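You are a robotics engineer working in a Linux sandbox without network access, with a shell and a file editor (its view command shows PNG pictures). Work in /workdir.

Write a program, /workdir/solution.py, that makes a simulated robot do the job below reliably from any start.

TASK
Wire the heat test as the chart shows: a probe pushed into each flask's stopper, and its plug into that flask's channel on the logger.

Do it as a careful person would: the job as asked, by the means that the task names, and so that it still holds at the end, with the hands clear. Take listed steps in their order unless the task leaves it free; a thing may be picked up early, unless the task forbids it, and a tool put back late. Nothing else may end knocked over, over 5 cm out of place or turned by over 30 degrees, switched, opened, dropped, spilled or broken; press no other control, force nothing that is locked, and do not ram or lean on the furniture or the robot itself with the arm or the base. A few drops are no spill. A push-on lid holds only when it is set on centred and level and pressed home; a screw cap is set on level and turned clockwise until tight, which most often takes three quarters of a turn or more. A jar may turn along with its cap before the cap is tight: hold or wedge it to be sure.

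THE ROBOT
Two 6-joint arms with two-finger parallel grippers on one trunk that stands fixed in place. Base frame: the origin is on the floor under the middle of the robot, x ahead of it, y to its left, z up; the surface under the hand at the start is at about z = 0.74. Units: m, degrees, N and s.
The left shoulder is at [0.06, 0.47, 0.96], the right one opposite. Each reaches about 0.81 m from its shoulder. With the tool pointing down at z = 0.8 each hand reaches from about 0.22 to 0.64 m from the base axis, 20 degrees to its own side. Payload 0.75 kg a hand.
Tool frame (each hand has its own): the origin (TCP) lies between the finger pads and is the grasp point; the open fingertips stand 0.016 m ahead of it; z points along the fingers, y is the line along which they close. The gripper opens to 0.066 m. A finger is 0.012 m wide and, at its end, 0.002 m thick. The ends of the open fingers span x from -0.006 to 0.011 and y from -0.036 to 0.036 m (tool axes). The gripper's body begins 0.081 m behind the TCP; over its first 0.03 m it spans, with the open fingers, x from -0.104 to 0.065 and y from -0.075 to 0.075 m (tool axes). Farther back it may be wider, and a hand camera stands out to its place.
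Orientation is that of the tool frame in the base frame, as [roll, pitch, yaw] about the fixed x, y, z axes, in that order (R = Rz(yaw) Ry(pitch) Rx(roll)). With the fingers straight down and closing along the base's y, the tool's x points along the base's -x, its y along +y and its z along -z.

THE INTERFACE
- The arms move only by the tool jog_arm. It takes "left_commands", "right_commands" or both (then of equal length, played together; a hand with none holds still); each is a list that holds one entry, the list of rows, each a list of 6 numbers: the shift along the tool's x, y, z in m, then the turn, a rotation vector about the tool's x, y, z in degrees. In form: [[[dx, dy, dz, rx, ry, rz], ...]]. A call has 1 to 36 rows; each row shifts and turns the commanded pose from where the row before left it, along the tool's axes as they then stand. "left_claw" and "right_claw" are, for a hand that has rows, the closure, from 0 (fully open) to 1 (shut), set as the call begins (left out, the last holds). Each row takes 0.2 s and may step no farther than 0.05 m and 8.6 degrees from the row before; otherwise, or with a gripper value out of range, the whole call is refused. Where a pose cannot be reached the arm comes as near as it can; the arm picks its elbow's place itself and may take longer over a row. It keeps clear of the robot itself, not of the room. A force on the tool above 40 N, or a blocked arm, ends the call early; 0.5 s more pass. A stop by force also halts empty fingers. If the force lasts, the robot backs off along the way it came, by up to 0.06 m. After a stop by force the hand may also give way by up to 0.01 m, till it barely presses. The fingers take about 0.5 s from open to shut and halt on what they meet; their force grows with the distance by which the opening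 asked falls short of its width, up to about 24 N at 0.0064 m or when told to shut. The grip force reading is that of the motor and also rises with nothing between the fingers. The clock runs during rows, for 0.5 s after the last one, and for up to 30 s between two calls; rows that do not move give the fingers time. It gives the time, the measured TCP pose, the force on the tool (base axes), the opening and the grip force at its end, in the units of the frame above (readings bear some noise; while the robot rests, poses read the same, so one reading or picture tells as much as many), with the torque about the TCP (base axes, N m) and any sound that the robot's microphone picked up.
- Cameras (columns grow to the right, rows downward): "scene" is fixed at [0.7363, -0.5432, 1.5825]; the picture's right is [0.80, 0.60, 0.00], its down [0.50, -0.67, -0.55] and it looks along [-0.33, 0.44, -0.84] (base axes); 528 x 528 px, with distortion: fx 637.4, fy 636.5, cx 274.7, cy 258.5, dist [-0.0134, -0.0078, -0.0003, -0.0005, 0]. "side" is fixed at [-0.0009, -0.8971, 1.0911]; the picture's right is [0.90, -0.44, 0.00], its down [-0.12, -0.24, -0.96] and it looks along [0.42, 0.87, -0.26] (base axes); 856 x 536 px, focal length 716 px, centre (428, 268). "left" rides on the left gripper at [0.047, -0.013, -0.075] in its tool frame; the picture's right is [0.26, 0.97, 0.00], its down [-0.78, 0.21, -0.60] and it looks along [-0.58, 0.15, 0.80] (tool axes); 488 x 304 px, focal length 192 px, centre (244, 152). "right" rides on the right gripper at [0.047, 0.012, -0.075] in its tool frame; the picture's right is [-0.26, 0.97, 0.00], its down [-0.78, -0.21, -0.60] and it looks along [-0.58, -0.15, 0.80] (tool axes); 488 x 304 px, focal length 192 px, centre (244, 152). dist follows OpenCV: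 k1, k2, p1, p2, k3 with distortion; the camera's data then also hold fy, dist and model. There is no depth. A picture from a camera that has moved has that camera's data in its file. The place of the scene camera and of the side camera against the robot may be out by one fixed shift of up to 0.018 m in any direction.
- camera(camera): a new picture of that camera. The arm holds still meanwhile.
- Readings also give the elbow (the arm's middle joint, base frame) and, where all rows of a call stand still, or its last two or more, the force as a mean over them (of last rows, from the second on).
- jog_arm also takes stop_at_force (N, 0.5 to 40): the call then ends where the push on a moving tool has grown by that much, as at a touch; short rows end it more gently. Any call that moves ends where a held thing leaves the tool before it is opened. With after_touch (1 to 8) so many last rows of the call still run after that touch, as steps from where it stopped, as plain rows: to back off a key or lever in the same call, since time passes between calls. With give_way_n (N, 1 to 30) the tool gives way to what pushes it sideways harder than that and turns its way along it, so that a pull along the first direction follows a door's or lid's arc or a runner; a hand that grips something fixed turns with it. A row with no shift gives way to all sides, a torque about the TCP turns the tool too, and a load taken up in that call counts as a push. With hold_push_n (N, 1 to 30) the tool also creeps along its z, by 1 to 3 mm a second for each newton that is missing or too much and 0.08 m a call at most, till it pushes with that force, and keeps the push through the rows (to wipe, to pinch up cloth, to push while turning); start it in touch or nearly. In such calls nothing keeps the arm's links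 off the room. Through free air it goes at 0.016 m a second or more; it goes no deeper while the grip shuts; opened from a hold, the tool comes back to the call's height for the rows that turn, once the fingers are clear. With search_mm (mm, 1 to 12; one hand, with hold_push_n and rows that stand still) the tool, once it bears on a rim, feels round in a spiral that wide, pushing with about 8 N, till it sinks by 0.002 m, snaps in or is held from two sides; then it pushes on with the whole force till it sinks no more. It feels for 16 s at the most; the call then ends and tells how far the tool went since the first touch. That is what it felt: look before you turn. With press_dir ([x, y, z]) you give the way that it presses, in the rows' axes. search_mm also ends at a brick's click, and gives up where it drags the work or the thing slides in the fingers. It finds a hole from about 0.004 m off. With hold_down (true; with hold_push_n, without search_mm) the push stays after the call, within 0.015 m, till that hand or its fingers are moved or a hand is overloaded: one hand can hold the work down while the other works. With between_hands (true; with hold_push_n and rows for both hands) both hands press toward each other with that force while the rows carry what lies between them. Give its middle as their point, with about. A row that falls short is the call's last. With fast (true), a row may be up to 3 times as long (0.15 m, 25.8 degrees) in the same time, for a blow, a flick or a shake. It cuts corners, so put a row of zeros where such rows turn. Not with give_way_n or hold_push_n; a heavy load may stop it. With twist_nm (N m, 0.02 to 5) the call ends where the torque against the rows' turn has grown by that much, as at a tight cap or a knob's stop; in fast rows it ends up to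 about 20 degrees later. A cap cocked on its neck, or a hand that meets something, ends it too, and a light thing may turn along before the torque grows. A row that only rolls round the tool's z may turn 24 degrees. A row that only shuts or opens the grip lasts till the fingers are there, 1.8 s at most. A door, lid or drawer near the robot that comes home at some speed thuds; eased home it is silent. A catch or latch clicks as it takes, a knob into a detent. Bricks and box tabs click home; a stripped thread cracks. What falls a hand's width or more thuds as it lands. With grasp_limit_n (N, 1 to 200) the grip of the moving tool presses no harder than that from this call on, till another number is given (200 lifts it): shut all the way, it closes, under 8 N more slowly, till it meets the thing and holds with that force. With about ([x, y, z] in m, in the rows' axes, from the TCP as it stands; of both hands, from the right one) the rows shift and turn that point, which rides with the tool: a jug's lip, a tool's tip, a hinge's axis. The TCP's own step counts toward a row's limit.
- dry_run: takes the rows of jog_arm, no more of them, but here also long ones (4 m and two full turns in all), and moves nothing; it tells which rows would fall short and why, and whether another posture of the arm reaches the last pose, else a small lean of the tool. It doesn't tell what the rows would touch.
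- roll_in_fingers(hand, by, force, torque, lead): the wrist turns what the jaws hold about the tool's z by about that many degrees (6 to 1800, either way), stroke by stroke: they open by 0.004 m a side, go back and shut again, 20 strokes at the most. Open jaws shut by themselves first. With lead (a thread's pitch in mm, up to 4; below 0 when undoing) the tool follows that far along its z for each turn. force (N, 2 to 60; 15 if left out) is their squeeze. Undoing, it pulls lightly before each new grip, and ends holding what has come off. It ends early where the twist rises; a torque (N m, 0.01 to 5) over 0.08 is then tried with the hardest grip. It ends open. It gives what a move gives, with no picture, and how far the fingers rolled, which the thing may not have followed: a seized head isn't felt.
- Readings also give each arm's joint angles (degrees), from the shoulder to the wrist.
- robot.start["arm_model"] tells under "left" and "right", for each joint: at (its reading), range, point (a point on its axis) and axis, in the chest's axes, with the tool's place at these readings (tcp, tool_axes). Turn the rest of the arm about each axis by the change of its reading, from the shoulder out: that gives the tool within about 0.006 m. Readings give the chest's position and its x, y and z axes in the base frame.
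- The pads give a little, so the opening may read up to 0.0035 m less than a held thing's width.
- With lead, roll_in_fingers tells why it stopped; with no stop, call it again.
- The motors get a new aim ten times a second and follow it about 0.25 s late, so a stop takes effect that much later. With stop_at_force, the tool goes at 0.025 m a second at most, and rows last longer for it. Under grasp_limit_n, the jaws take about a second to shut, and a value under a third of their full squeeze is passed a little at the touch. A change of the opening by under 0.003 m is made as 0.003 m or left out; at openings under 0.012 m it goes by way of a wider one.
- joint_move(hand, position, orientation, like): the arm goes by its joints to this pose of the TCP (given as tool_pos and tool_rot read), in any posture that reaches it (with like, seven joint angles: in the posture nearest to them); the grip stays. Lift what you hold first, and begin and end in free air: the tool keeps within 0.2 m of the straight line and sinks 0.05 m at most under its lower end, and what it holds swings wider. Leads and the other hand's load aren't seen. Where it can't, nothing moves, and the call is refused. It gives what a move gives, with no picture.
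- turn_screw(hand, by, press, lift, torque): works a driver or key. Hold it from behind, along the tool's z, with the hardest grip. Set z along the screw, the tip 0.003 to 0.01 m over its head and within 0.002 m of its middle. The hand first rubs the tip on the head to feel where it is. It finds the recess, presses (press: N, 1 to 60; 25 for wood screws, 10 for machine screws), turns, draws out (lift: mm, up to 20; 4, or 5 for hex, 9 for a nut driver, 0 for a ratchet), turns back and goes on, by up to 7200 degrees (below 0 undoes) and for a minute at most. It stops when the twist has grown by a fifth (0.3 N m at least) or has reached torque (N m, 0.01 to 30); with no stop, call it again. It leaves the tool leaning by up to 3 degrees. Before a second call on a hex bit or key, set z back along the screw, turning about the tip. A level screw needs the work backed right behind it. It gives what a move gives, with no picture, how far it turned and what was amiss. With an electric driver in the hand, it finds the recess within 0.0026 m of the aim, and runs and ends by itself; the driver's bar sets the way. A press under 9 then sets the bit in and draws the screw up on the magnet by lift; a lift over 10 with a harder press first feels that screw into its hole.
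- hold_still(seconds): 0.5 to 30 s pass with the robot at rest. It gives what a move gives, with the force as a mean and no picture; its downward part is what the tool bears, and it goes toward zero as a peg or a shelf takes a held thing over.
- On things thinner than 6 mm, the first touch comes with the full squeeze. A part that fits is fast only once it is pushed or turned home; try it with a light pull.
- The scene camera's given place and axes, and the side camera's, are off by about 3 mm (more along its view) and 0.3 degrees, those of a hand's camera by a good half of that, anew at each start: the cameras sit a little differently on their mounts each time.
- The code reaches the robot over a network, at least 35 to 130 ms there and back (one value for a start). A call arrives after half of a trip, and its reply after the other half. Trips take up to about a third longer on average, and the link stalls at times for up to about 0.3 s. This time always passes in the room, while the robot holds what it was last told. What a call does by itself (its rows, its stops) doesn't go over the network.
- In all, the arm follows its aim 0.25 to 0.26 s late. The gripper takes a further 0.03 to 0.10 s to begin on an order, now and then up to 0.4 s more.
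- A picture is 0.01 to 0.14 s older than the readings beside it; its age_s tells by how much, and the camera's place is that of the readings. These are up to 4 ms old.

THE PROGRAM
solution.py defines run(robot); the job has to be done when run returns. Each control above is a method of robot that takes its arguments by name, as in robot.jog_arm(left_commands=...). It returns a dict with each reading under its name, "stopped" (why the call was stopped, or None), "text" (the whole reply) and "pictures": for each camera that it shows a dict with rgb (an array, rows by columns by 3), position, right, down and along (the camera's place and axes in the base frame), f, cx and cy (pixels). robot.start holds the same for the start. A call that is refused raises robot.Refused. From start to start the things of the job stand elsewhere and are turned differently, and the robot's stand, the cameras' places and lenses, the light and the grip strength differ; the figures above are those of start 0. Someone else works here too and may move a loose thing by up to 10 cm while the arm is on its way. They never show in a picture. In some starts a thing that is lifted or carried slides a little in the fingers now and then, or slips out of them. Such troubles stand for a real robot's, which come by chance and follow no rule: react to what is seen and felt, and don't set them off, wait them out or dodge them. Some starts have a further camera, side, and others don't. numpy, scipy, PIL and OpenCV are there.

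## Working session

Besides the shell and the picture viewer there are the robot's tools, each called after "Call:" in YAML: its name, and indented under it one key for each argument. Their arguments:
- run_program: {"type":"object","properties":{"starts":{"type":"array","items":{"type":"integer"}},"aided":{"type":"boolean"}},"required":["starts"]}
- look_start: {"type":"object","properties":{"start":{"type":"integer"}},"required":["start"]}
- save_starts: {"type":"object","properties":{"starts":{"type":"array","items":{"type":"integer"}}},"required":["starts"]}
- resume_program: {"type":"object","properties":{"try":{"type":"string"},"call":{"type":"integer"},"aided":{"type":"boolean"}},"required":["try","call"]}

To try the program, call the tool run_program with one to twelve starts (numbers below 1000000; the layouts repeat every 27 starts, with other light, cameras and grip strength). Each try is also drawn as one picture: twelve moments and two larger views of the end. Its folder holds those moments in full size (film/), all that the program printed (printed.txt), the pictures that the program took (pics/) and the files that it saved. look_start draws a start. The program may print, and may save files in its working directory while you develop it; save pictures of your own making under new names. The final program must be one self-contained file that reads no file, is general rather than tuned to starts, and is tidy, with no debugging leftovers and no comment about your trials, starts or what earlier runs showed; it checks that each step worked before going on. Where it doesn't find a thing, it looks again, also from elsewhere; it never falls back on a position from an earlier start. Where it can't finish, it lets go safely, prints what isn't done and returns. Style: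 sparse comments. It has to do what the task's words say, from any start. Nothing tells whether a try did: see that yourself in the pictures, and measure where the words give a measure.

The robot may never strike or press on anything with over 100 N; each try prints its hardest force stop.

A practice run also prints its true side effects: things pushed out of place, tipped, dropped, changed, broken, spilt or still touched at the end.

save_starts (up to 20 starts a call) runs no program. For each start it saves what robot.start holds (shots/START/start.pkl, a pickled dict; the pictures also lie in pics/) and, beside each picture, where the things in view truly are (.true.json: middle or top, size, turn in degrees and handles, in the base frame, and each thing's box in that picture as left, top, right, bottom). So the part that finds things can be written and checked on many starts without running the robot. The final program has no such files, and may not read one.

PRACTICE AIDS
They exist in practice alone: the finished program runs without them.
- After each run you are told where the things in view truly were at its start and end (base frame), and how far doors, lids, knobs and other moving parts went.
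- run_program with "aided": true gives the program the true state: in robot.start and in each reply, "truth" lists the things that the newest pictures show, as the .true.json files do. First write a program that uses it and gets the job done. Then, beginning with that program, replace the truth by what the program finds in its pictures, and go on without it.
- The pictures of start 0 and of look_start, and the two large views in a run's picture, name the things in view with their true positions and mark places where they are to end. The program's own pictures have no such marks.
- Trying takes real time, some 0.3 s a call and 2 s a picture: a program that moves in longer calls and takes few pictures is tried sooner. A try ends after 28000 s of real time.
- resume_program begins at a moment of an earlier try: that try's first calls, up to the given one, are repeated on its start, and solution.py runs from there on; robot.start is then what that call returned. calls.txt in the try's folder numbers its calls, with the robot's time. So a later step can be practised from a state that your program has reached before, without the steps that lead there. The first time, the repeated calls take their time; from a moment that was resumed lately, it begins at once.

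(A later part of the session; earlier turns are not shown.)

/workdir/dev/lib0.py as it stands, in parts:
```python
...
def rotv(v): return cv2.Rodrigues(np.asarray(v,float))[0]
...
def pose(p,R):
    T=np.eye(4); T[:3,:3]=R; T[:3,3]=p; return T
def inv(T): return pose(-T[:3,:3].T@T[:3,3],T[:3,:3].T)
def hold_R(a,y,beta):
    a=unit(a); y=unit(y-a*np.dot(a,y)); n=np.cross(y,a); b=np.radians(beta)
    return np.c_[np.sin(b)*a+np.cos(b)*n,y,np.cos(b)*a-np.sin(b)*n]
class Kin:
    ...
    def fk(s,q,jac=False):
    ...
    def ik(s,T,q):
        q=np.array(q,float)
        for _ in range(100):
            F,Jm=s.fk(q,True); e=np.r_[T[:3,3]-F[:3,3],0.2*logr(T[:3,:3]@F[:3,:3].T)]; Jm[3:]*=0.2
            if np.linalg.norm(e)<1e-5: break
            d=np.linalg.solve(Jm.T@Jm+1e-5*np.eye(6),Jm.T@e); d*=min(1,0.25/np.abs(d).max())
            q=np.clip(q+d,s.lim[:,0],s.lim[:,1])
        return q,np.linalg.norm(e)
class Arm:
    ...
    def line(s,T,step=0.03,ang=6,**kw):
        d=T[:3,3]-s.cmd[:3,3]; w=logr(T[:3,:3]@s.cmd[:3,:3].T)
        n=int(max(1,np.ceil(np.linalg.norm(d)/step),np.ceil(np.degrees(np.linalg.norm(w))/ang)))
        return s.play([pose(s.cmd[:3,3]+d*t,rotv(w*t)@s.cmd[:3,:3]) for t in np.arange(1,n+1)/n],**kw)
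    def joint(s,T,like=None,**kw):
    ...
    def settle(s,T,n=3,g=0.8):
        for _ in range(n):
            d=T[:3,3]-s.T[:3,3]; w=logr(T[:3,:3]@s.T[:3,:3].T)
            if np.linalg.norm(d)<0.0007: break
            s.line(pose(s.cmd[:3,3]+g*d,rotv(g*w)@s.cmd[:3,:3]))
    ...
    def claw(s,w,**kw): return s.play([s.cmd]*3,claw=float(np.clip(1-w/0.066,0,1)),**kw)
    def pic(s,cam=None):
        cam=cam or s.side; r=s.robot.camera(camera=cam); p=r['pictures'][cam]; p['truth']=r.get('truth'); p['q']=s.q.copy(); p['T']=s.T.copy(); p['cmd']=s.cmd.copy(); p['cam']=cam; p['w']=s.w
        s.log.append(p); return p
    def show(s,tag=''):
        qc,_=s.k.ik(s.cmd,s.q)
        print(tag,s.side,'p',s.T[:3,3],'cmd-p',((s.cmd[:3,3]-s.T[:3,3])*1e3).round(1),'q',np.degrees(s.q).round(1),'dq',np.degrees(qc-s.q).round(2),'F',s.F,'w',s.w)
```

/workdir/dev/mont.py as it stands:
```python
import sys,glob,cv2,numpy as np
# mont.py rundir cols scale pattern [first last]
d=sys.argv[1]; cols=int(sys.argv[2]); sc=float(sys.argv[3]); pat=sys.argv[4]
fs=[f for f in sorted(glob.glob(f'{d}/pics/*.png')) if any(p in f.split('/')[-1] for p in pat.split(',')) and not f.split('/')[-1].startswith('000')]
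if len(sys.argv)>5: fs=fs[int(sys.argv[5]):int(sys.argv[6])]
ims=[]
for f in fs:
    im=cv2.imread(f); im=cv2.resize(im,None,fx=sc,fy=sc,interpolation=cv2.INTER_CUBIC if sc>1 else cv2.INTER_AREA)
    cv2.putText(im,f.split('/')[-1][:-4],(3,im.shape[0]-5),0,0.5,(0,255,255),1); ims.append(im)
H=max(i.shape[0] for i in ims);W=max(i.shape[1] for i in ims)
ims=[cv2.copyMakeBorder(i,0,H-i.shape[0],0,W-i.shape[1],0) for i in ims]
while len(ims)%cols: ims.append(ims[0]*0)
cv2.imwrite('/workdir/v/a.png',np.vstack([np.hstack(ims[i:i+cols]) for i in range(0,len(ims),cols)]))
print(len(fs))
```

```bash
cd /workdir; grep -v '^joint' runs/005_start21/out.txt | cut -c1-190; python3 dev/mont.py runs/005_start21 6 0.55 left
```

```text
 left p [0.3296 0.3362 0.8837] cmd-p [ 0.2  1.3 -0.8] q [ 21.3  11.2 113.7   7.9  73.9  17.8] dq [ 0.09  0.11 -0.05 -0.42  0.02  0.27] F [-3.4  1.1 -0.3] w 0.0659
 left p [0.3316 0.3333 0.9245] cmd-p [ 1.2 -0.6  6.8] q [ 21.5   8.5 108.8   8.   82.7  19. ] dq [ 0.42 -1.09 -0.36 -0.59  0.2   0.74] F [ 1.1  0.5 -3.9] w 0.0659
 left p [0.3777 0.3424 0.86  ] cmd-p [ 1.4  0.5 -2.9] q [15.8 32.9 90.7 10.6 95.  13.1] dq [ 0.05  0.74 -0.59 -0.44  0.11  0.03] F [-5.2  1.9  0.8] w 0.0659
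 left p [0.3851 0.3335 0.8971] cmd-p [ 1.1 -1.2  9.4] q [ 16.6  32.   84.9  11.3 103.   14.7] dq [ 0.25 -1.42 -0.15 -0.25  0.22  0.86] F [ 1.  -0.3 -2.3] w 0.0659
STOP stopped in row 6 (left hand): the force on the tool passed its limit at 44 N (the readings are from after the stop); the commanded pose is now the measured one
 left p [0.3837 0.3466 0.882 ] cmd-p [0. 0. 0.] q [20.  26.3 93.3  1.5 90.7 10.9] dq [ 0.01 -0.06  0.06 -0.   -0.05 -0.11] F [-2.2  1.7  2.9] w 0.0659
 left p [0.3394 0.2839 0.9123] cmd-p [-0.7  2.3  6.7] q [36.1 22.3 93.9 -4.1 94.9 -7.9] dq [-0.03 -1.78  0.87 -0.37 -0.46 -0.24] F [ 4.8 -3.3 -2.2] w 0.0659
 left p [0.2997 0.2885 0.8678] cmd-p [-0.2 -0.6  3.6] q [ 49.3  16.6 113.  -19.1  76.2 -31.3] dq [ 0.37 -1.21  0.68 -0.45 -0.64 -0.01] F [ 4.1 -3.9 -3. ] w 0.0659
 left p [0.3003 0.2704 0.9153] cmd-p [ 1.1 -2.8  7. ] q [ 51.2  13.8 106.4 -18.2  85.8 -33.1] dq [ 0.19 -1.14 -0.3  -0.05 -0.03 -0.21] F [ 1.2 -1.  -3. ] w 0.0659
 left p [0.3029 0.3527 0.8781] cmd-p [-1.   0.3  0.9] q [ 26.1  -4.2 132.5  -0.5  52.6 -63.5] dq [-0.28 -0.87  0.73  0.45 -0.74 -0.7 ] F [ 4.5 -1.6 -1.4] w 0.0659
 left p [0.2883 0.3641 0.9268] cmd-p [1.7 0.3 4.9] q [ 24.8 -13.  130.7   0.1  63.7 -65.2] dq [-0.11 -1.1  -0.07 -0.14 -0.22 -0.15] F [ 0.1 -0.3 -3.3] w 0.0659
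 left p [0.2935 0.3949 0.871 ] cmd-p [-1.1  2.1 -2.4] q [   1.7   -8.3  141.8   26.9   48.9 -106.6] dq [-0.53  0.29  0.37  0.11 -0.2  -0.81] F [0.1 0.1 3.1] w 0.0659
 left p [0.2948 0.4263 0.907 ] cmd-p [2.5 2.5 4.4] q [  -6.4  -12.1  137.1   23.4   61.  -108.4] dq [-0.09 -1.14 -0.14 -0.51 -0.33 -0.24] F [ 0.9  0.3 -3.7] w 0.0659
 left p [0.2956 0.4318 0.8512] cmd-p [-1.5  0.5 -2.5] q [ -19.7    4.   141.3   42.8   58.2 -140.7] dq [-0.29  0.2   0.5   0.41 -0.62 -0.86] F [0.7 0.1 2.4] w 0.0659
 left p [0.2991 0.4644 0.8763] cmd-p [3.  2.9 5.1] q [ -26.3    2.4  136.3   37.1   66.8 -139.1] dq [-0.1  -1.16 -0.43 -0.32  0.14  0.54] F [ 0.2 -0.6 -2.3] w 0.0659
 left p [0.2602 0.2869 0.8669] cmd-p [ 1.1 -0.3 -0.9] q [ 63.2   9.7 126.2 -31.   68.7  -3.6] dq [ 0.15  0.1   0.31 -0.79 -0.47  0.85] F [-0.6  3.2  0.2] w 0.0659
 left p [0.2337 0.2819 0.9142] cmd-p [ 0.1 -3.6  4.9] q [ 68.3   2.9 124.3 -28.   79.1  -4.5] dq [ 0.24 -0.82 -0.47  0.16  0.09 -0.09] F [-0.2 -0.2 -1.5] w 0.0659
 left p [0.3482 0.2928 0.8666] cmd-p [ 0.9 -3.5 -0.5] q [ 38.6  28.5  95.2 -11.9  90.3 -53. ] dq [ 0.27  0.36 -0.61  0.13  0.04 -0.09] F [-3.6  3.2  0.2] w 0.0659
 left p [0.3469 0.2743 0.9047] cmd-p [ 1.1 -3.4  9.4] q [ 40.4  27.6  88.9 -10.7  99.1 -53.2] dq [ 0.34 -1.38 -0.26 -0.16 -0.02  0.03] F [ 0.2 -0.1 -3.6] w 0.0659
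 left p [0.2816 0.3165 0.881 ] cmd-p [-1.3  0.5  2.4] q [ 42.1   1.4 126.5 -11.3  63.2   4.2] dq [ 0.32 -1.15  0.73 -0.29 -0.46  0.3 ] F [ 3.1 -2.5 -1.6] w 0.0659
 left p [0.2784 0.3073 0.9204] cmd-p [-0.2 -2.3  6. ] q [ 44.   -2.1 121.9 -10.5  71.9   4.2] dq [ 0.35 -1.25 -0.11  0.02  0.02  0.14] F [ 0.  -0.5 -3.3] w 0.0659
 left p [0.3035 0.2766 0.8793] cmd-p [-0.1 -1.9  0.1] q [ 44.8  17.4 107.4 -10.   80.6  50.4] dq [ 0.22  0.04 -0.19  0.04 -0.04  0.65] F [-2.6  2.5  0.3] w 0.0659
 left p [0.2976 0.261  0.9023] cmd-p [-0.  -2.3 10.9] q [ 46.9  17.1 103.2  -8.8  86.7  51.3] dq [ 0.34 -1.77 -0.28 -0.1   0.48  0.56] F [ 0.1 -0.3 -3.6] w 0.0659
 left p [0.3127 0.4006 0.8711] cmd-p [0.8 1.7 2.3] q [ -2.7   3.1 130.8  27.3  62.6 -21.1] dq [-0.37 -1.    0.45  0.1  -0.62 -0.58] F [ 4.4  0.3 -1.4] w 0.0659
 left p [0.2912 0.4119 0.917 ] cmd-p [-2.2  2.5  2.8] q [ -5.5  -7.2 131.8  25.1  71.1 -19.3] dq [-0.46 -0.99  0.29 -0.42  0.36 -0.08] F [ 3.7 -0.8 -1.7] w 0.0659
 left p [0.3377 0.3747 0.8794] cmd-p [ 2.5 -0.9  1.7] q [  3.8  11.5 117.9  23.7  73.2  37.1] dq [ 0.37 -0.03 -0.55 -0.4   0.08  0.84] F [-3.8 -0.5  0. ] w 0.0659
 left p [0.3364 0.3792 0.9182] cmd-p [2.5 0.6 7. ] q [  3.1   7.7 114.7  22.5  81.2  39.9] dq [ 0.09 -1.38 -0.27 -0.3  -0.17  0.47] F [ 0.8  0.4 -2.7] w 0.0659
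 left p [0.2962 0.4006 0.8717] cmd-p [0.2 1.9 1.3] q [ -7.5  -4.3 141.2  37.5  55.   56.8] dq [-0.31 -0.79  0.55  0.13 -0.66 -0.05] F [ 4.4  1.2 -1.9] w 0.0659
 left p [0.2923 0.3997 0.9108] cmd-p [3.5 2.7 4.3] q [ -7.5 -11.1 138.7  34.4  62.8  63.7] dq [-0.29 -0.82 -0.44 -0.47 -0.09  0.13] F [-0.3 -0.6 -3.9] w 0.0659
 left p [0.2857 0.3505 0.8862] cmd-p [ 4.1 -0.9 -0. ] q [ 20.2 -10.  137.7  12.9  50.4 102.2] dq [ 0.25  0.16 -0.29 -0.5  -0.85  0.37] F [-4.   1.1  0.2] w 0.0659
 left p [0.305  0.3386 0.9356] cmd-p [ 0.5 -1.5  5.7] q [ 21.3 -11.3 127.7  11.   61.7 106.4] dq [ 0.5  -1.26  0.07 -0.37 -0.26  0.53] F [ 1.   0.  -2.5] w 0.0659
 left p [0.2974 0.3292 0.8837] cmd-p [-2.6  1.3 -3.1] q [ 30.2  -4.6 131.5   0.7  52.8 120. ] dq [ 0.51  0.06  0.74 -0.65 -0.53  0.63] F [1.4 0.  2.1] w 0.0659
 left p [0.2951 0.3103 0.9296] cmd-p [ 0.2 -0.5  6.2] q [ 34.   -7.3 124.2   0.3  64.3 123.9] dq [ 0.24 -1.26  0.04 -0.26 -0.01  0.27] F [ 0.3 -0.5 -2.7] w 0.0659
 left p [0.3324 0.3661 0.87  ] cmd-p [-1.   0.9 -1.4] q [  6.4   7.4 124.   24.1  63.3  85. ] dq [-0.22  0.06  0.31  0.19 -0.16 -0.16] F [0.2 0.1 2.6] w 0.0659
 left p [0.3355 0.3741 0.9195] cmd-p [3.7 1.5 8.1] q [  4.6   2.9 118.8  22.4  74.4  88.2] dq [-0.06 -1.2  -0.68 -0.42  0.26  0.36] F [ 0.6  0.6 -3.6] w 0.0659
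 left p [0.3495 0.334  0.8763] cmd-p [ 1.4 -1.2  0.1] q [ 19.   21.5 102.7   9.9  84.9  16.6] dq [ 0.34  0.03 -0.21 -0.31 -0.23 -0.65] F [-5.1  2.3  2.2] w 0.0659
 left p [0.3532 0.3325 0.9138] cmd-p [ 3.8 -0.7  9.9] q [19.1 19.6 98.1  9.8 92.8 17.1] dq [ 0.09 -1.48 -0.55 -0.31  0.13  0.11] F [ 1.1 -0.3 -2.8] w 0.0659
37
```

View /workdir/v/a.png

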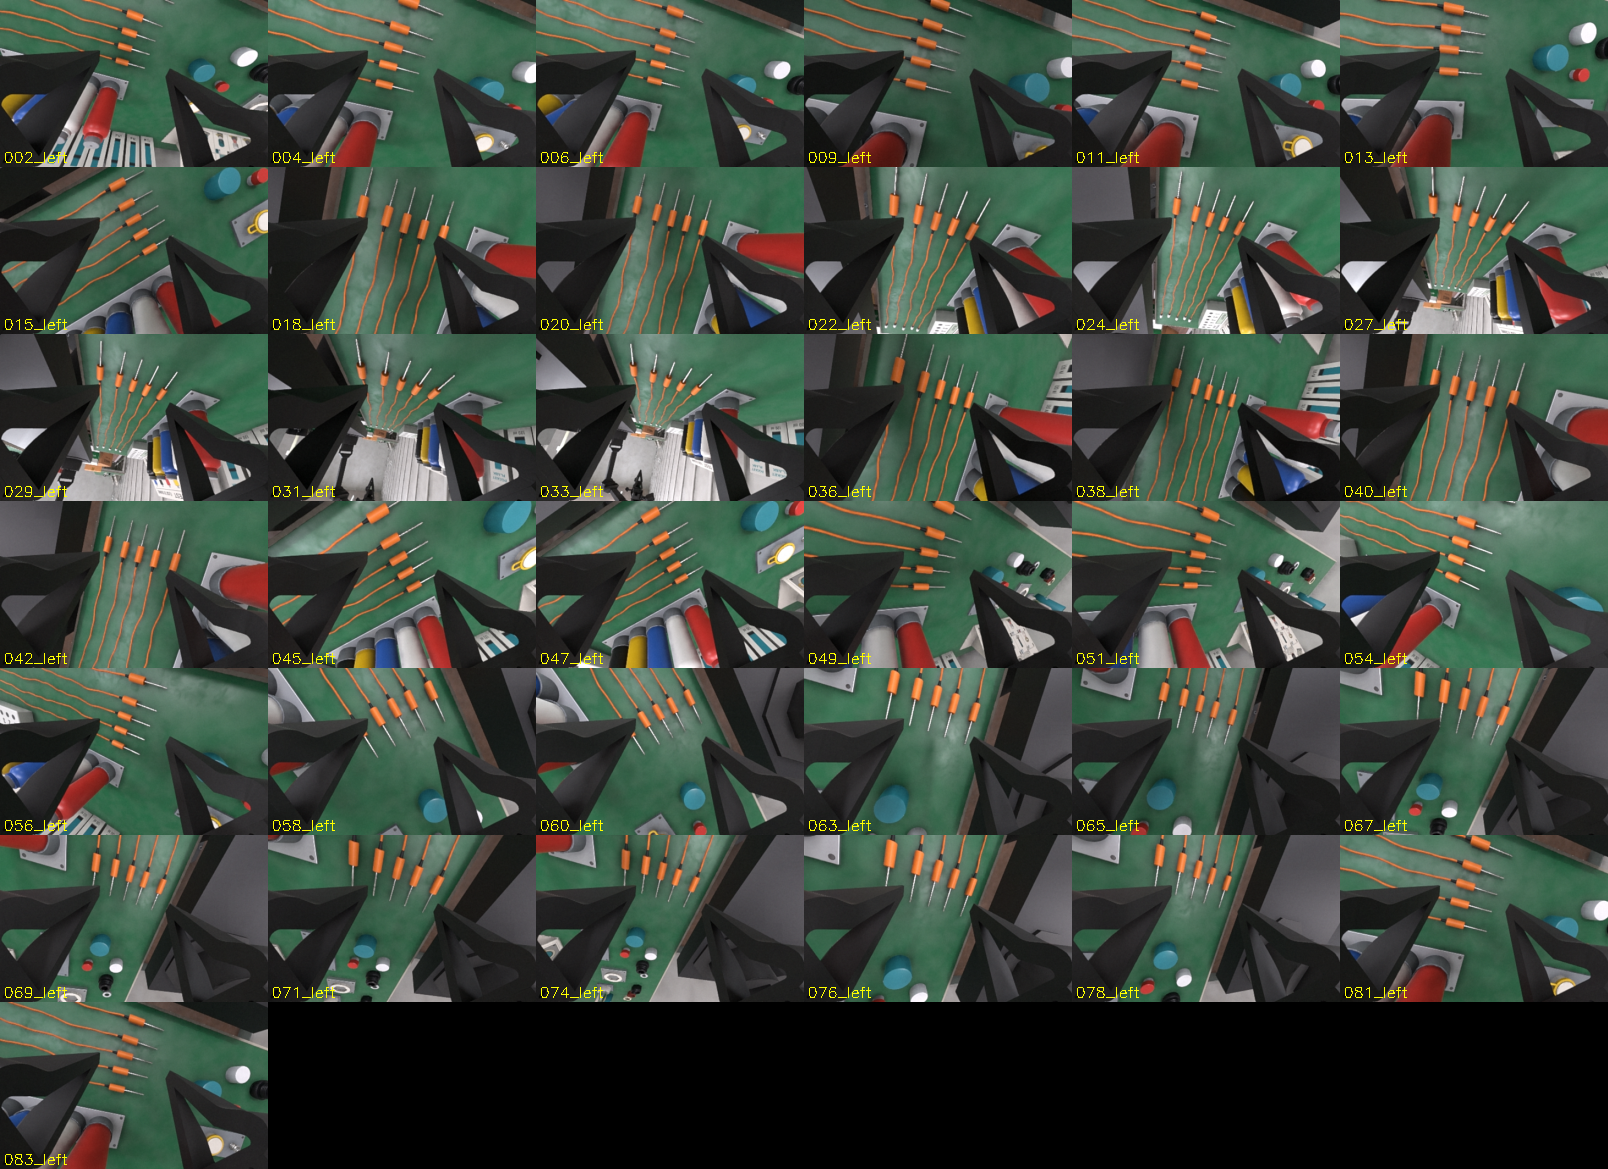

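```bash
cd /workdir; cat > dev/errfit.py <<'E'
import sys; sys.path.insert(0,'/workdir/dev')
from lib0 import *
from scipy.optimize import least_squares
log,start=pickle.load(open(sys.argv[1]+'/log.pkl','rb'))
K=Kin(start,'left')
pr=[t for t in start['truth'] if t['name']=='temperature probe']
def camT(p): return pose(p['position'],Rot.from_matrix(np.c_[p['right'],p['down'],p['along']]).as_matrix())
def proj(C,P):
    c=(P-C[:3,3])@C[:3,:3]; return np.array([244,152])+191.5*c[...,:2]/c[...,2:]
th=np.linspace(0,2*np.pi,24,endpoint=False)
def cyl(t,s0,s1,r):
    a=np.radians(t['yaw']); ax=np.array([-np.sin(a),np.cos(a),0]); n=np.array([np.cos(a),np.sin(a),0])
    ring=r*(np.cos(th)[:,None]*n+np.sin(th)[:,None]*[0,0,1]); c=np.array(t['centre'])+[0,0,0.0005]
    return np.r_[c+s0*ax+ring,c+s1*ax+ring]
def mom(uv):
    h=cv2.convexHull(uv.astype(np.float32),returnPoints=False)[:,0]; p=uv[h]; q=np.roll(p,-1,0); cr=p[:,0]*q[:,1]-p[:,1]*q[:,0]; A=cr.sum()/2
    return np.r_[((p+q)*cr[:,None]).sum(0)/6/A,np.sqrt(abs(A))]
def blobs(im):
    big=cv2.resize(im,None,fx=3,fy=3,interpolation=cv2.INTER_CUBIC).astype(float)
    m=((big[...,0]-big[...,1]>12)&(big[...,1]-big[...,2]>8)&(big[...,0]>1.25*big[...,1])&(big[...,0]<2.6*big[...,1])).astype(np.uint8)
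    m=cv2.morphologyEx(m,cv2.MORPH_OPEN,cv2.getStructuringElement(cv2.MORPH_ELLIPSE,(5,5)))
    d=cv2.morphologyEx(m,cv2.MORPH_OPEN,cv2.getStructuringElement(cv2.MORPH_ELLIPSE,(19,19)))
    n,lab,st,c=cv2.connectedComponentsWithStats(m); out=[]
    for i in range(1,n):
        if d[lab==i].any() and st[i,0]>0 and st[i,1]>0: out.append([(c[i,0]+.5)/3-.5,(c[i,1]+.5)/3-.5,np.sqrt(st[i,4])/3])
    return np.array(out)
obs=[]
C0=[camT(p) for p in log]; X=inv(log[0]['T'])@C0[0]
print('cam in tool',X)
print('fk vs reading',np.round([np.linalg.norm(K.fk(p['q'])[:3,3]-p['T'][:3,3])*1e3 for p in log],1))
for k,p in enumerate(log):
    B=blobs(p['rgb']); M=np.array([mom(proj(C0[k],cyl(t,-0.035,-0.001,0.0075))) for t in pr])
    best=None
    for b in B:
        for m in M:
            s=b[:2]-m[:2]
            if np.linalg.norm(s)>30: continue
            D=np.linalg.norm(M[:,None,:2]+s-B[None,:,:2],axis=2); sc=np.minimum(D.min(1),6).sum()+0.05*np.linalg.norm(s)
            if best is None or sc<best[0]: best=(sc,D,s)
    if best is None: continue
    D=best[1]
    for i in range(5):
        j=D[i].argmin()
        if D[i,j]<7 and abs(B[j,2]/M[i,2]-1)<0.13: obs.append((k,i,B[j]))
    print(k,best[2].round(),end='; ')
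print(len(obs))
def grav(q):
    # gravity torque per joint for a rough mass model
    T,Jm=K.fk(q,True); out=np.zeros(6)
    Ts=np.eye(4);A=[];P=[]
    for i in range(6):
        A.append(Ts[:3,:3]@K.ax[i]); P.append(Ts[:3,:3]@K.pt[i]+Ts[:3,3]); R=rotv(K.ax[i]*(q[i]-K.q0[i])); Ts=Ts@pose(K.pt[i]-R@K.pt[i],R)
    ms=[(1,0.8,P[1]+0.7*(P[2]-P[1])),(2,0.75,(P[2]+P[4])/2),(5,0.7,(T@[-0.02,0,-0.11,1])[:3])]
    for j,m,c in ms:
        for i in range(j+1): out[i]+=A[i]@np.cross(c-P[i],[0,0,-9.81*m])
    return out
G=np.array([grav(p['q']) for p in log])
print('grav range',G.min(0),G.max(0))
def run(name,fn,n,sig):
    def res(x):
        Cs=[fn(k,x[:n])@X@pose(x[n:n+3],rotv(x[n+3:n+6])) for k in range(len(log))]
        r=[]
        for k,i,b in obs:
            m=mom(proj(Cs[k],cyl(pr[i],-0.035+x[-2],-0.001+x[-2],0.0075)+np.r_[x[n+6+2*i:n+8+2*i],0])); r+=list((m-b-[0,0,x[-1]])*[1,1,1])
        return np.r_[r,x[:n]/sig*0.3,x[n:n+3]/0.002*0.3,x[n+3:n+6]/0.003*0.3,x[n+6:n+16]/0.0003*0.3,x[-2]/0.001*0.3]
    s=least_squares(res,np.zeros(n+18),loss='soft_l1',f_scale=0.5,x_scale=np.r_[np.ones(n+17)*0.01,1],diff_step=None)
    r=s.fun[:3*len(obs)].reshape(-1,3); print(name,'rms',np.sqrt((r**2).mean(0)),'med',np.median(abs(r),0),'\n  x',np.degrees(s.x[:n]).round(2),'mount',s.x[n:n+3]*1e3,np.degrees(s.x[n+3:n+6]),s.x[-2:])
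    return s.x,r
def rel(k,dq): return K.fk(log[k]['q']+dq)@inv(K.fk(log[k]['q']))@log[k]['T']
run('tool',lambda k,x:log[k]['T']@pose(x[3:6],rotv(x[:3])),6,0.05)
run('off',lambda k,x:rel(k,x),6,0.05)
run('off+comp',lambda k,x:rel(k,x[:6]+x[6:]*G[k]),12,0.05)
x,r=run('off+comp+play',lambda k,x:rel(k,x[:6]+x[6:12]*G[k]+x[12:]*np.tanh(G[k]/0.03)),18,0.05)
for k in range(len(log)):
    print(k,np.mean([r[j] for j,o in enumerate(obs) if o[0]==k] or [[0,0,0]],0).round(1),G[k,3:].round(2),end='; ')
E
python3 dev/errfit.py runs/005_start21
```

```text
cam in tool [[ 0.2569 -0.7757 -0.5764  0.0477]
 [ 0.9664  0.2067  0.1526 -0.0117]
 [ 0.0008 -0.5963  0.8028 -0.0752]
 [ 0.      0.      0.      1.    ]]
fk vs reading [0.2 0.6 0.4 0.4 0.2 0.2 0.5 0.2 0.1 0.3 0.4 0.5 0.2 0.3 0.3 0.5 0.3 0.2 0.5 0.3 0.4 0.1 0.5 0.3 0.2 0.3 0.4 0.6 0.3 0.5 0.4 0.5 0.1 0.2 0.4 0.3 0.4]
0 [ 5. -1.]; 1 [ 4. -2.]; 2 [ 5. -2.]; 3 [ 4. -2.]; 4 [ 4. -2.]; 5 [ 5. -3.]; 6 [ 6. -3.]; 7 [ 5. -8.]; 8 [ 5. -6.]; 9 [-1. -6.]; 10 [-1. -6.]; 11 [-6. -2.]; 12 [-6. -3.]; 13 [-11.  11.]; 14 [-8.  9.]; 15 [ 7. -5.]; 16 [ 6. -5.]; 17 [ 2. -6.]; 18 [ 2. -7.]; 19 [ 5. -3.]; 20 [ 6. -3.]; 21 [5. 3.]; 22 [6. 3.]; 23 [ 0. -7.]; 24 [ 1. -7.]; 25 [ 4. -2.]; 26 [ 4. -1.]; 27 [ 6. -1.]; 28 [ 5. -0.]; 29 [2. 4.]; 30 [-0.  4.]; 31 [-1.  7.]; 32 [-2.  5.]; 33 [4. 2.]; 34 [3. 3.]; 35 [ 5. -1.]; 36 [ 4. -2.]; 156
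grav range [ 0.      2.4489  1.6333 -0.2889 -0.3783 -0.0601] [0.     6.6611 3.0376 0.209  0.1175 0.0587]
tool rms [3.1213 2.7516 0.649 ] med [1.6228 1.3824 0.3454] 
  x [ 0.36 -0.19 -0.16 -0.11 -0.08 -0.13] mount [-0.003   0.004  -0.0015] [-0.0004 -0.0008 -0.0013] [ 0.0035 -1.8587]
off rms [0.3251 0.9662 0.6005] med [0.1636 0.206  0.2687] 
  x [ 2.12  0.72 -0.93  0.92 -0.78  1.55] mount [-0.9571  0.3949 -0.117 ] [-0.2364  0.0515  0.0312] [-0.012  -1.7254]
off+comp rms [0.3178 0.9674 0.6004] med [0.1644 0.1706 0.2853] 
  x [ 1.81  0.59 -1.08  0.92 -0.99  1.35  0.   -0.    0.17  0.1  -0.39 -2.32] mount [-0.6348  0.1267 -0.3526] [-0.345   0.0039  0.0028] [-0.0102 -1.7029]
off+comp+play rms [0.3189 0.9853 0.6015] med [0.1335 0.1613 0.2727] 
  x [ 1.6   0.25 -0.51  0.93 -1.02  1.31  0.    0.02  0.19  0.28 -0.69  1.85 -0.    0.25 -0.51 -0.01  0.05 -0.27] mount [-0.604   0.2829 -0.5339] [-0.3652  0.0063  0.0016] [-0.0089 -1.6848]
0 [-0.1  0.4 -0.3] [0.06 0.12 0.  ]; 1 [ 0.2  0.  -0.4] [-0.03 -0.08  0.  ]; 2 [-0.  -0.  -0.2] [-0.03 -0.09  0.  ]; 3 [ 0.1 -0.3 -0.2] [-0.07 -0.28  0.  ]; 4 [ 0.   0.  -0.2] [-0.08 -0.29  0.  ]; 5 [-0.  -0.2 -0.3] [ 0.01 -0.19 -0.01]; 6 [-0.2 -0.  -0.1] [ 0.02 -0.2   0.  ]; 7 [-0.8  1.3  0.7] [ 0.09 -0.17  0.  ]; 8 [-0.1  0.1  0.1] [ 0.1  -0.17  0.  ]; 9 [-0.1 -0.2  0.2] [-0.09  0.05  0.  ]; 10 [ 0.1 -0.1  0.4] [-0.11  0.04  0.  ]; 11 [ 0.1 -0.2  1. ] [-0.25 -0.09 -0.  ]; 12 [ 0.3 -0.6  1.2] [-0.28 -0.12  0.  ]; 13 [ 1.4 -9.4 -0.8] [-0.26 -0.38  0.  ]; 14 [0. 0. 0.] [-0.29 -0.38  0.  ]; 15 [ 0.3 -0.2 -0.1] [ 0.18 -0.17 -0.05]; 16 [ 0.2  0.1 -0. ] [ 0.21 -0.17 -0.05]; 17 [-0.6  1.7  1.1] [ 0.02 -0.28  0.05]; 18 [-0.2  0.1 -0. ] [ 0.01 -0.29  0.05]; 19 [ 0.1  0.1 -0.4] [ 0.08  0.01 -0.02]; 20 [ 0.   0.2 -0.3] [ 0.09  0.   -0.02]; 21 [-0.2  0.4  0.2] [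 0.17 -0.19 -0.06]; 22 [-0.4  0.1  0.4] [ 0.17 -0.2  -0.06]; 23 [0.3 0.2 0.6] [-0.19 -0.08  0.06]; 24 [0.1 0.3 0.6] [-0.22 -0.07  0.06]; 25 [-0.1 -0.4  0. ] [-0.11 -0.15  0.  ]; 26 [ 0.2 -0.1  0.1] [-0.12 -0.16 -0.  ]; 27 [-0.  -0.1  0.4] [-0.13 -0.11 -0.  ]; 28 [-0.4 -0.2  0.4] [-0.15 -0.1  -0.  ]; 29 [ 0.3 -0.1 -0.5] [ 0.02 -0.02 -0.  ]; 30 [ 0.3  0.2 -0.3] [ 0.02 -0.02 -0.  ]; 31 [ 0.1  0.  -0.3] [ 0.09 -0.07 -0.  ]; 32 [-0.1  0.2 -0. ] [ 0.1  -0.09 -0.  ]; 33 [-0.1  0.3 -0.3] [-0.07 -0.16 -0.04]; 34 [ 0. -0.  0.] [-0.08 -0.18 -0.04]; 35 [-0.1 -0.3 -0.3] [-0.05 -0.19 -0.  ]; 36 [-0.1 -0.1 -0.1] [-0.06 -0.2  -0.  ]; 
```

```bash
cd /workdir; cat >> dev/errfit.py <<'E'
x,r=run('off',lambda k,x:rel(k,x),6,0.05)
ims=[]
for k in [1,3,9,35]:
    C=rel(k,x[:6])@X@pose(x[6:9],rotv(x[9:12]))
    im=cv2.resize(log[k]['rgb'],None,fx=4,fy=4,interpolation=cv2.INTER_CUBIC)
    for t in pr:
        a=np.radians(t['yaw']); ax=np.array([-np.sin(a),np.cos(a),0])
        for s in np.arange(-0.06,0.061,0.01):
            uv=proj(C,np.array(t['centre'])+s*ax+[0,0,0.0005]); cv2.circle(im,tuple(int(round(v)) for v in (uv+.5)*4-.5),3,(255,255,0) if abs(s)>1e-6 else (0,0,255),-1)
    for y in 0.102+0.066*np.arange(-1,4):
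        uv=proj(C,np.array([0.495,y,0.932])); cv2.circle(im,tuple(int(round(v)) for v in (uv+.5)*4-.5),3,(255,0,255),-1)
    ims.append(im[0:640,600:1400])
cv2.imwrite('v/a.png',np.vstack([np.hstack(ims[:2]),np.hstack(ims[2:])])[...,::-1])
E
sed -i "s/^run('/#run('/; s/^x,r=run('off+comp+play'/#&/; s/^for k in range(len(log)):$/for k in []:/" dev/errfit.py; python3 dev/errfit.py runs/005_start21 | tail -2
```

```text
off rms [0.3251 0.9662 0.6005] med [0.1636 0.206  0.2687] 
  x [ 2.12  0.72 -0.93  0.92 -0.78  1.55] mount [-0.9571  0.3949 -0.117 ] [-0.2364  0.0515  0.0312] [-0.012  -1.7254]
```

View /workdir/v/a.png

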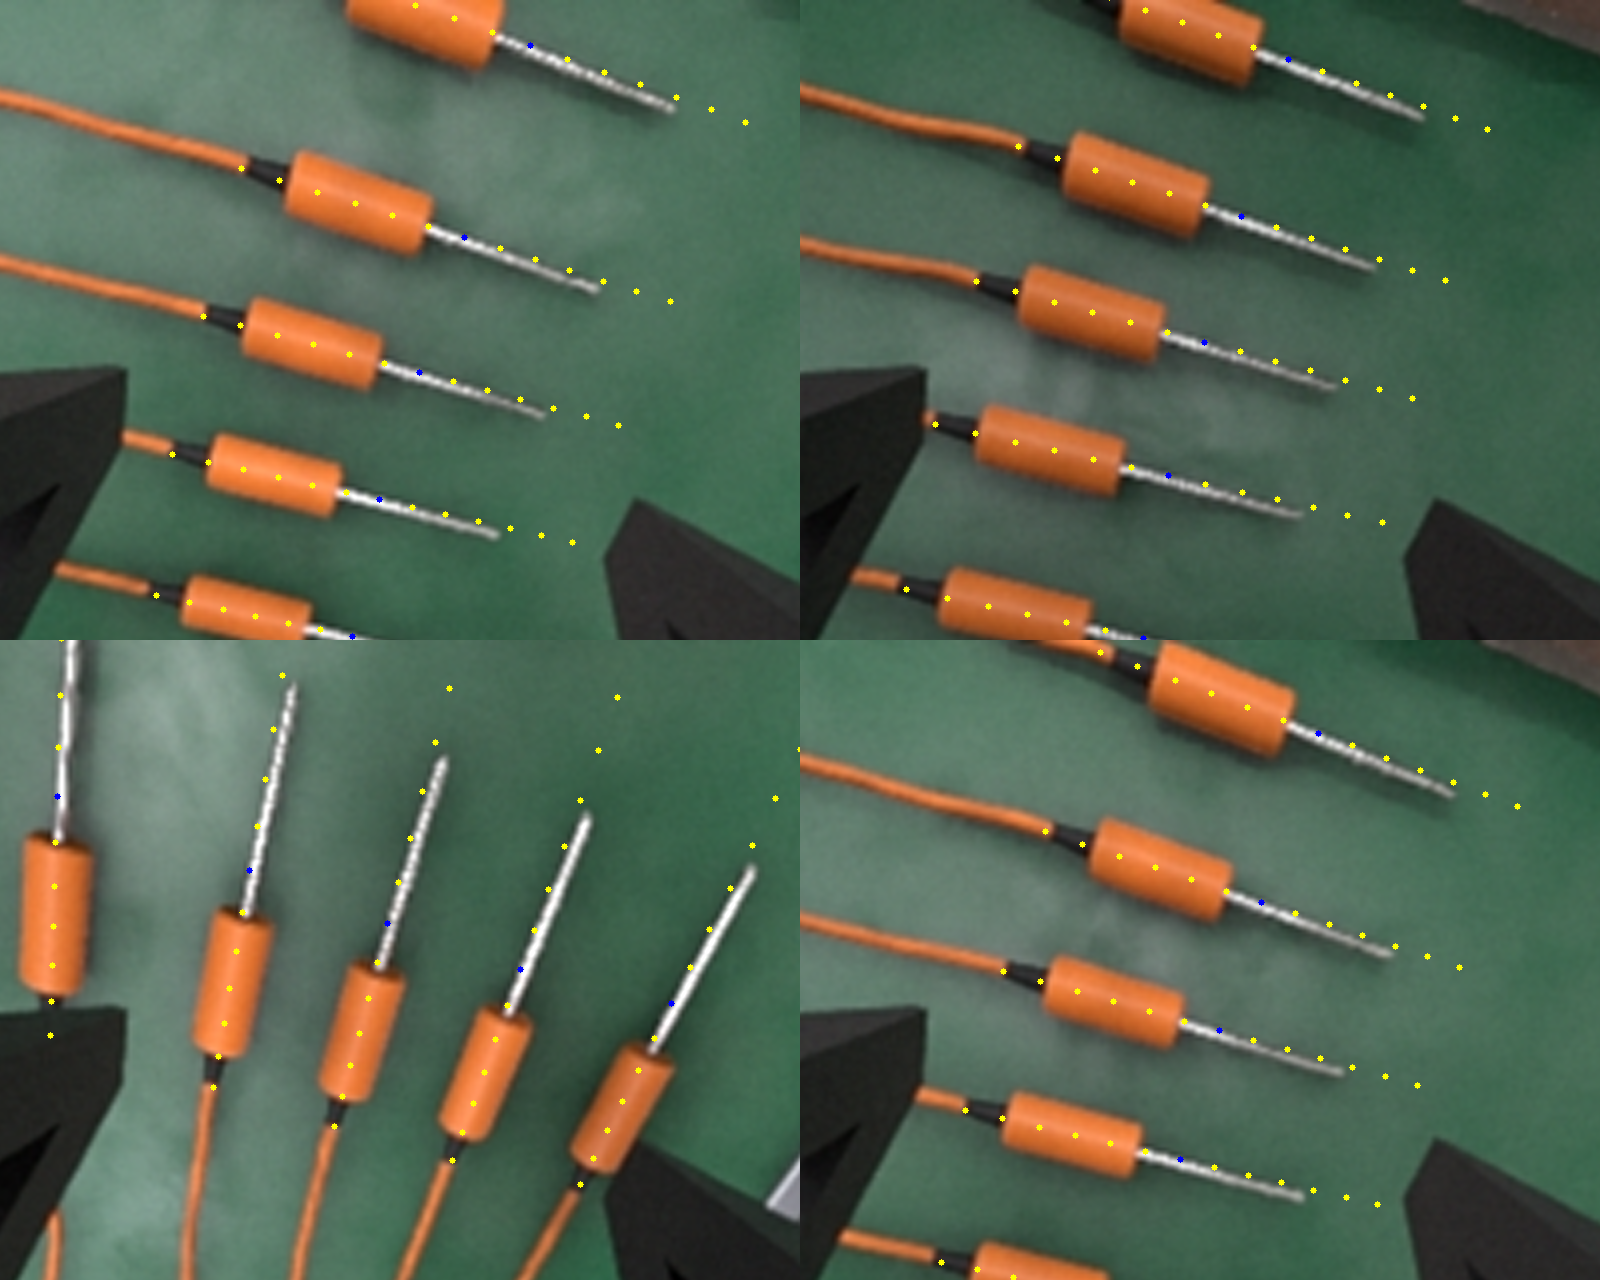

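```bash
cd /workdir; cat >> dev/lib0.py <<'E'
def camT(p): return pose(p['position'],Rot.from_matrix(np.c_[p['right'],p['down'],p['along']]).as_matrix())
def proj(C,P):
    c=(np.asarray(P)-C[:3,3])@C[:3,:3]; return np.array([244,152])+191.5*c[...,:2]/c[...,2:]
class TArm(Arm):
    off=np.zeros(6); mount=np.eye(4)
    def true(s): return s.k.fk(s.q+s.off)@inv(s.k.fk(s.q))@s.T
    def toread(s,T,like=None):
        q,e=s.k.ik(T,s.q+s.off if like is None else np.radians(like)); assert e<1e-3,('unreachable',T,np.degrees(q)); return s.k.fk(q-s.off)
    def tjoint(s,T,like=None,**kw): s.joint(s.toread(T,like),like,**kw)
    def tline(s,T,**kw): s.line(s.toread(T),**kw)
    def tgo(s,T,n=4,**kw): Tr=s.toread(T); s.line(pose(Tr[:3,3]+s.cmd[:3,3]-s.T[:3,3],Tr[:3,:3]@s.T[:3,:3].T@s.cmd[:3,:3]),**kw); s.settle(Tr,n)
    def tpic(s):
        p=s.pic(); p['Ttrue']=s.true(); p['C']=s.true()@inv(s.T)@camT(p)@s.mount; return p
def at(G,P,R): return pose(np.asarray(P)-R@np.asarray(G),R)
E
cat > solution.py <<'E'
import sys; sys.path.insert(0,'/workdir/dev')
from lib0 import *
def run(robot):
    sys.stdout=open('out.txt','w')
    L=TArm(robot,'left'); L.off=np.radians([2.12,0.72,-0.93,0.92,-0.78,1.55]); L.mount=pose([-0.00096,0.0004,-0.0001],rotv(np.radians([-0.24,0.05,0.03])))
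    P=sorted([t for t in robot.start['truth'] if t['name']=='temperature probe'],key=lambda t:t['centre'][0])
    def pick(t,beta,G):
        a=np.radians(t['yaw']-2); ax=np.array([-np.sin(a),np.cos(a),0]); n=np.array([np.cos(a),np.sin(a),0])*np.sign(beta)
        g=np.array(t['centre'])+ax*(-0.012-0.014)+[0,0,0.0005]
        R=hold_R(ax,n,beta)
        L.tjoint(at(G,g+[0,0,0.22],R),claw=0.5)
        L.tline(at(G,g+[0,0,0.04],R)); L.tgo(at(G,g+[0,0,0.02],R)); L.show('pre'); L.tpic()
        L.tgo(at(G,g,R),step=0.005); L.show('down'); L.tpic()
        L.claw(0.0); L.show('closed'); print(L.r['left_grasp_force']); L.tpic(); L.pic('side')
        L.tline(at(G,g+[0,0,0.05],R),step=0.01); L.show('up'); L.tpic()
        L.tline(at(G,g+[0,-0.03,0.26],R)); L.show('up'); L.tpic(); L.pic('side')
        return g,R
    G=np.array([0,0,0.0105]); g,R0=pick(P[2],55,G)
    R=hold_R([0,0,-1],[0,-1,0],55); print(R)
    R=R if R[0,2]>0 else hold_R([0,0,-1],[0,1,0],55)
    for d in ([-0.08,0,0.02],[-0.04,0,0.01],[-0.02,0,0.015],[-0.01,0,0.008]):
        T=at(G,np.array([0.495,0.29,0.932+0.064])+d,R)
        L.tjoint(T) if d[0]<-0.07 else None
        L.tgo(T); L.show('flask'); L.tpic()
    L.pic('side'); L.pic('scene')
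    pickle.dump((L.log,robot.start),open('log.pkl','wb'))
    L.tline(at(G,[0.38,0.29,1.03],R))
    L.tjoint(at(G,g+[0,-0.03,0.26],R0)); L.tline(at(G,g+[0,0.01,0.05],R0)); L.tgo(at(G,g+[0,0,0.003],R0)); L.claw(0.033); L.tline(at(G,g+[0,0,0.2],R0))
    L.tjoint(pose([0.33,0.35,1.0],np.diag([-1.,1,-1])))
    G=np.array([0.002,0,0.0095]); g,R0=pick(P[3],-80,G)
    for s in (1,-1):
        R=rotv([0,0,0.3])@hold_R([0,0,-1],[0,s,0],-80)
        if R[0,2]>0: break
    for d in ([-0.08,0,0.04],[-0.03,0,0.03],[-0.01,0,0.012]):
        T=at(G,np.array([0.495,0.29,0.932+0.064])+d,R)
        L.tjoint(T,like=[40,0,100,80,50,90]) if d[0]<-0.07 else None
        L.tgo(T); L.show('flask'); L.tpic()
    L.pic('side'); L.pic('scene')
    pickle.dump((L.log,robot.start),open('log.pkl','wb'))
    sys.stdout.flush()
E
```

```text
(no output)
```

Call:
run_program:
  starts: [21]
  aided: true

```text
start 21: the program crashed; ended at 74 s after 73 calls; force stops 0; side effects: heat lead probe is still touched; picture: runs/006_start21/film.png
truly, at the start (base frame, m): probe lead middle [0.222, -0.001, 0.743]; temperature probe middle [0.225, 0.343, 0.747], turned -1.0 degrees; logger plug middle [0.214, -0.324, 0.747], turned 179.0 degrees; probe lead middle [0.266, 0.007, 0.743]; temperature probe middle [0.271, 0.339, 0.747], turned -1.0 degrees; logger plug middle [0.258, -0.304, 0.747], turned 179.0 degrees; probe lead middle [0.308, -0.008, 0.743]; temperature probe middle [0.307, 0.336, 0.747], turned 0.0 degrees; logger plug middle [0.307, -0.331, 0.747], turned 180.0 degrees; probe lead middle [0.35, 0.002, 0.743]; temperature probe middle [0.344, 0.334, 0.747], turned 1.0 degrees; logger plug middle [0.352, -0.309, 0.747], turned -179.0 degrees; probe lead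 middle [0.391, -0.008, 0.743]; temperature probe middle [0.387, 0.336, 0.747], turned 0.0 degrees; logger plug middle [0.387, -0.331, 0.747], turned 180.0 degrees; test flask middle [0.495, 0.102, 0.839], turned -90.0 degrees
truly, at the end (base frame, m): probe lead middle [0.222, -0.001, 0.743]; temperature probe middle [0.225, 0.343, 0.747], turned -1.0 degrees; logger plug middle [0.214, -0.324, 0.747], turned 179.0 degrees; probe lead middle [0.265, 0.007, 0.743]; temperature probe middle [0.271, 0.339, 0.747], turned -1.0 degrees; logger plug middle [0.258, -0.304, 0.747], turned 179.0 degrees; probe lead middle [0.265, 0.124, 0.745]; temperature probe middle [0.31, 0.338, 0.748], turned -3.0 degrees; logger plug middle [0.34, -0.137, 0.748], turned 165.0 degrees; probe lead middle [0.352, 0.036, 0.836]; temperature probe middle [0.343, 0.307, 1.0], turned 3.0 degrees; logger plug middle [0.353, -0.245, 0.748], turned 180.0 degrees; probe lead middle [0.391, -0.008, 0.743]; temperature probe middle [0.387, 0.336, 0.747], turned 0.0 degrees; logger plug middle [0.387, -0.331, 0.747], turned 180.0 degrees; test flask middle [0.495, 0.3, 0.839], turned -90.0 degrees
Traceback (most recent call last):
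  File "solution.py", line 36, in run
    L.tjoint(T,like=[40,0,100,80,50,90]) if d[0]<-0.07 else None
    ~~~~~~~~^^^^^^^^^^^^^^^^^^^^^^^^^^^^
  File "/workdir/dev/lib0.py", line 88, in tjoint
    def tjoint(s,T,like=None,**kw): s.joint(s.toread(T,like),like,**kw)
                                            ~~~~~~~~^^^^^^^^
  File "/workdir/dev/lib0.py", line 87, in toread
    q,e=s.k.ik(T,s.q+s.off if like is None else np.radians(like)); assert e<1e-3,('unreachable',T,np.degrees(q)); return s.k.fk(q-s.off)
                                                                          ^^^^^^
AssertionError: ('unreachable', array([[ 0.1659,  0.2955,  0.9408,  0.4057],
       [ 0.0513, -0.9553,  0.291 ,  0.2871],
       [ 0.9848,  0.    , -0.1736,  1.0357],
       [ 0.    ,  0.    ,  0.    ,  1.    ]]), array([ 63.5842, -43.081 , 171.4912, -75.7157,   6.125 , 175.    ]))
```

```bash
cd /workdir; cat runs/006_start21/out.txt | cut -c1-190; python3 dev/mont.py runs/006_start21 4 0.9 left
```

```text
joint [60. 14. 71. -0. 96. 60.] [ 47.   6. 107. -24.  96. -41.] 1.2821598906796194e-08
pre left p [0.3102 0.3203 0.78  ] cmd-p [-1.6  3.4 -1.1] q [ 47.1  29.8 116.7 -26.9  64.4 -26.4] dq [-0.04  0.24  0.34 -0.23  0.24  0.1 ] F [ 0.4  0.7 -0.1] w 0.0331
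down left p [0.3099 0.3189 0.7606] cmd-p [ 0.6  2.8 -1.9] q [ 47.1  33.  116.1 -27.1  62.  -25.4] dq [-0.03  0.4   0.22 -0.8  -0.12  0.52] F [-2.6  2.6  2.5] w 0.0331
closed left p [0.3113 0.3183 0.7609] cmd-p [-0.8  3.4 -2.2] q [ 47.1  33.  116.  -27.3  61.9 -25.1] dq [-0.03  0.4   0.32 -0.6  -0.02  0.22] F [-0.7 -0.2  3.6] w 0.0129
20.7
up left p [0.3092 0.3172 0.8055] cmd-p [1.  2.4 4.7] q [ 47.2  25.9 116.3 -25.3  68.3 -28.8] dq [-0.08 -0.93  0.46 -0.53  0.23  0.04] F [ 2.6 -2.7 -3.8] w 0.0129
up left p [0.3099 0.2909 1.0108] cmd-p [ 0.8 -0.9  8.2] q [ 49.7   8.3  96.7 -22.7 104.2 -41.5] dq [ 0.27 -0.85 -0.69 -0.53  0.52 -0.15] F [ 1.2 -0.5 -2.4] w 0.0129
[[ 0.5736  0.     -0.8192]
 [ 0.     -1.      0.    ]
 [-0.8192  0.     -0.5736]]
joint [ 50.   7.  96. -23. 105. -42.] [ 42. -15. 130. -66.  40.  87.] 3.591267645207966e-08
flask left p [0.4095 0.3097 1.0218] cmd-p [ 2.1 -0.1  2.9] q [ 42.3 -14.9 130.5 -65.7  39.9  86.2] dq [ 0.15  0.29 -0.59 -0.38  0.76  0.34] F [-1.   0.2 -0.8] w 0.0129
flask left p [0.4506 0.3093 1.0115] cmd-p [ 0.8 -1.6  4.3] q [ 36.8  -7.9 125.6 -67.7  34.6  86. ] dq [ 0.31 -0.12 -0.31 -0.88  0.41  0.26] F [-0.2  0.1 -0.9] w 0.0129
flask left p [0.4697 0.3106 1.0175] cmd-p [ 1.5 -2.2  2.6] q [ 34.5  -5.7 122.2 -66.5  33.3  83.2] dq [ 0.28  0.17 -0.59 -0.27  0.38 -0.17] F [-2.6  2.5  0.1] w 0.0129
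flask left p [0.4802 0.3109 1.0114] cmd-p [ 0.2  0.2 -1.7] q [ 33.3  -3.6 121.1 -67.7  31.9  84. ] dq [ 0.16  0.23  0.08 -0.77  0.38  0.28] F [ 1.3 -0.4  1.3] w 0.0129
joint [ 48. -21. 133. -63.  47.  86.] [ 50.   7.  96. -23. 105. -42.] 1.9788738609996036e-08
joint [ 47.   7. 109. -24.  92. -39.] [ 22. -11. 114.  -1.  78.  22.] 5.464189124360448e-07
joint [ 22. -11. 114.  -1.  78.  22.] [ 33.  -1. 108.  -9.  80. 124.] 8.16644015326538e-09
pre left p [0.3427 0.3269 0.7773] cmd-p [1.  2.6 1.9] q [ 32.5  21.5 122.9 -13.   43.4 131.2] dq [-0.1  -0.34  0.22 -0.97  0.2   0.82] F [ 0.1 -0.7 -2.3] w 0.0328
down left p [0.3447 0.3253 0.7598] cmd-p [-0.9  2.7 -1.3] q [ 32.6  24.4 123.  -14.1  39.8 133.1] dq [ 0.06  0.38 -0.08 -0.88  0.63  0.34] F [-0.5  0.5  1.8] w 0.0328
closed left p [0.3437 0.3257 0.7597] cmd-p [ 0.1  2.3 -1.2] q [ 32.6  24.5 123.  -14.1  40.1 132.9] dq [ 0.06  0.28 -0.08 -0.88  0.33  0.54] F [-1.2  1.6  1.4] w 0.0129
21.3
up left p [0.3395 0.3256 0.8013] cmd-p [ 5.2 -0.5  7.7] q [ 32.8  17.5 122.8 -11.7  47.6 130.5] dq [-0.17 -0.98 -0.54 -0.46  0.72 -0.31] F [-0.2  0.1 -3.8] w 0.0129
up left p [0.3458 0.2972 1.0103] cmd-p [ 0.7 -1.4  7.5] q [ 36.1   0.9  99.3  -8.2  87.7 126.2] dq [ 0.44 -0.46 -0.94 -0.59  0.63  0.61] F [ 0.8 -1.  -2. ] w 0.0129
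14
```

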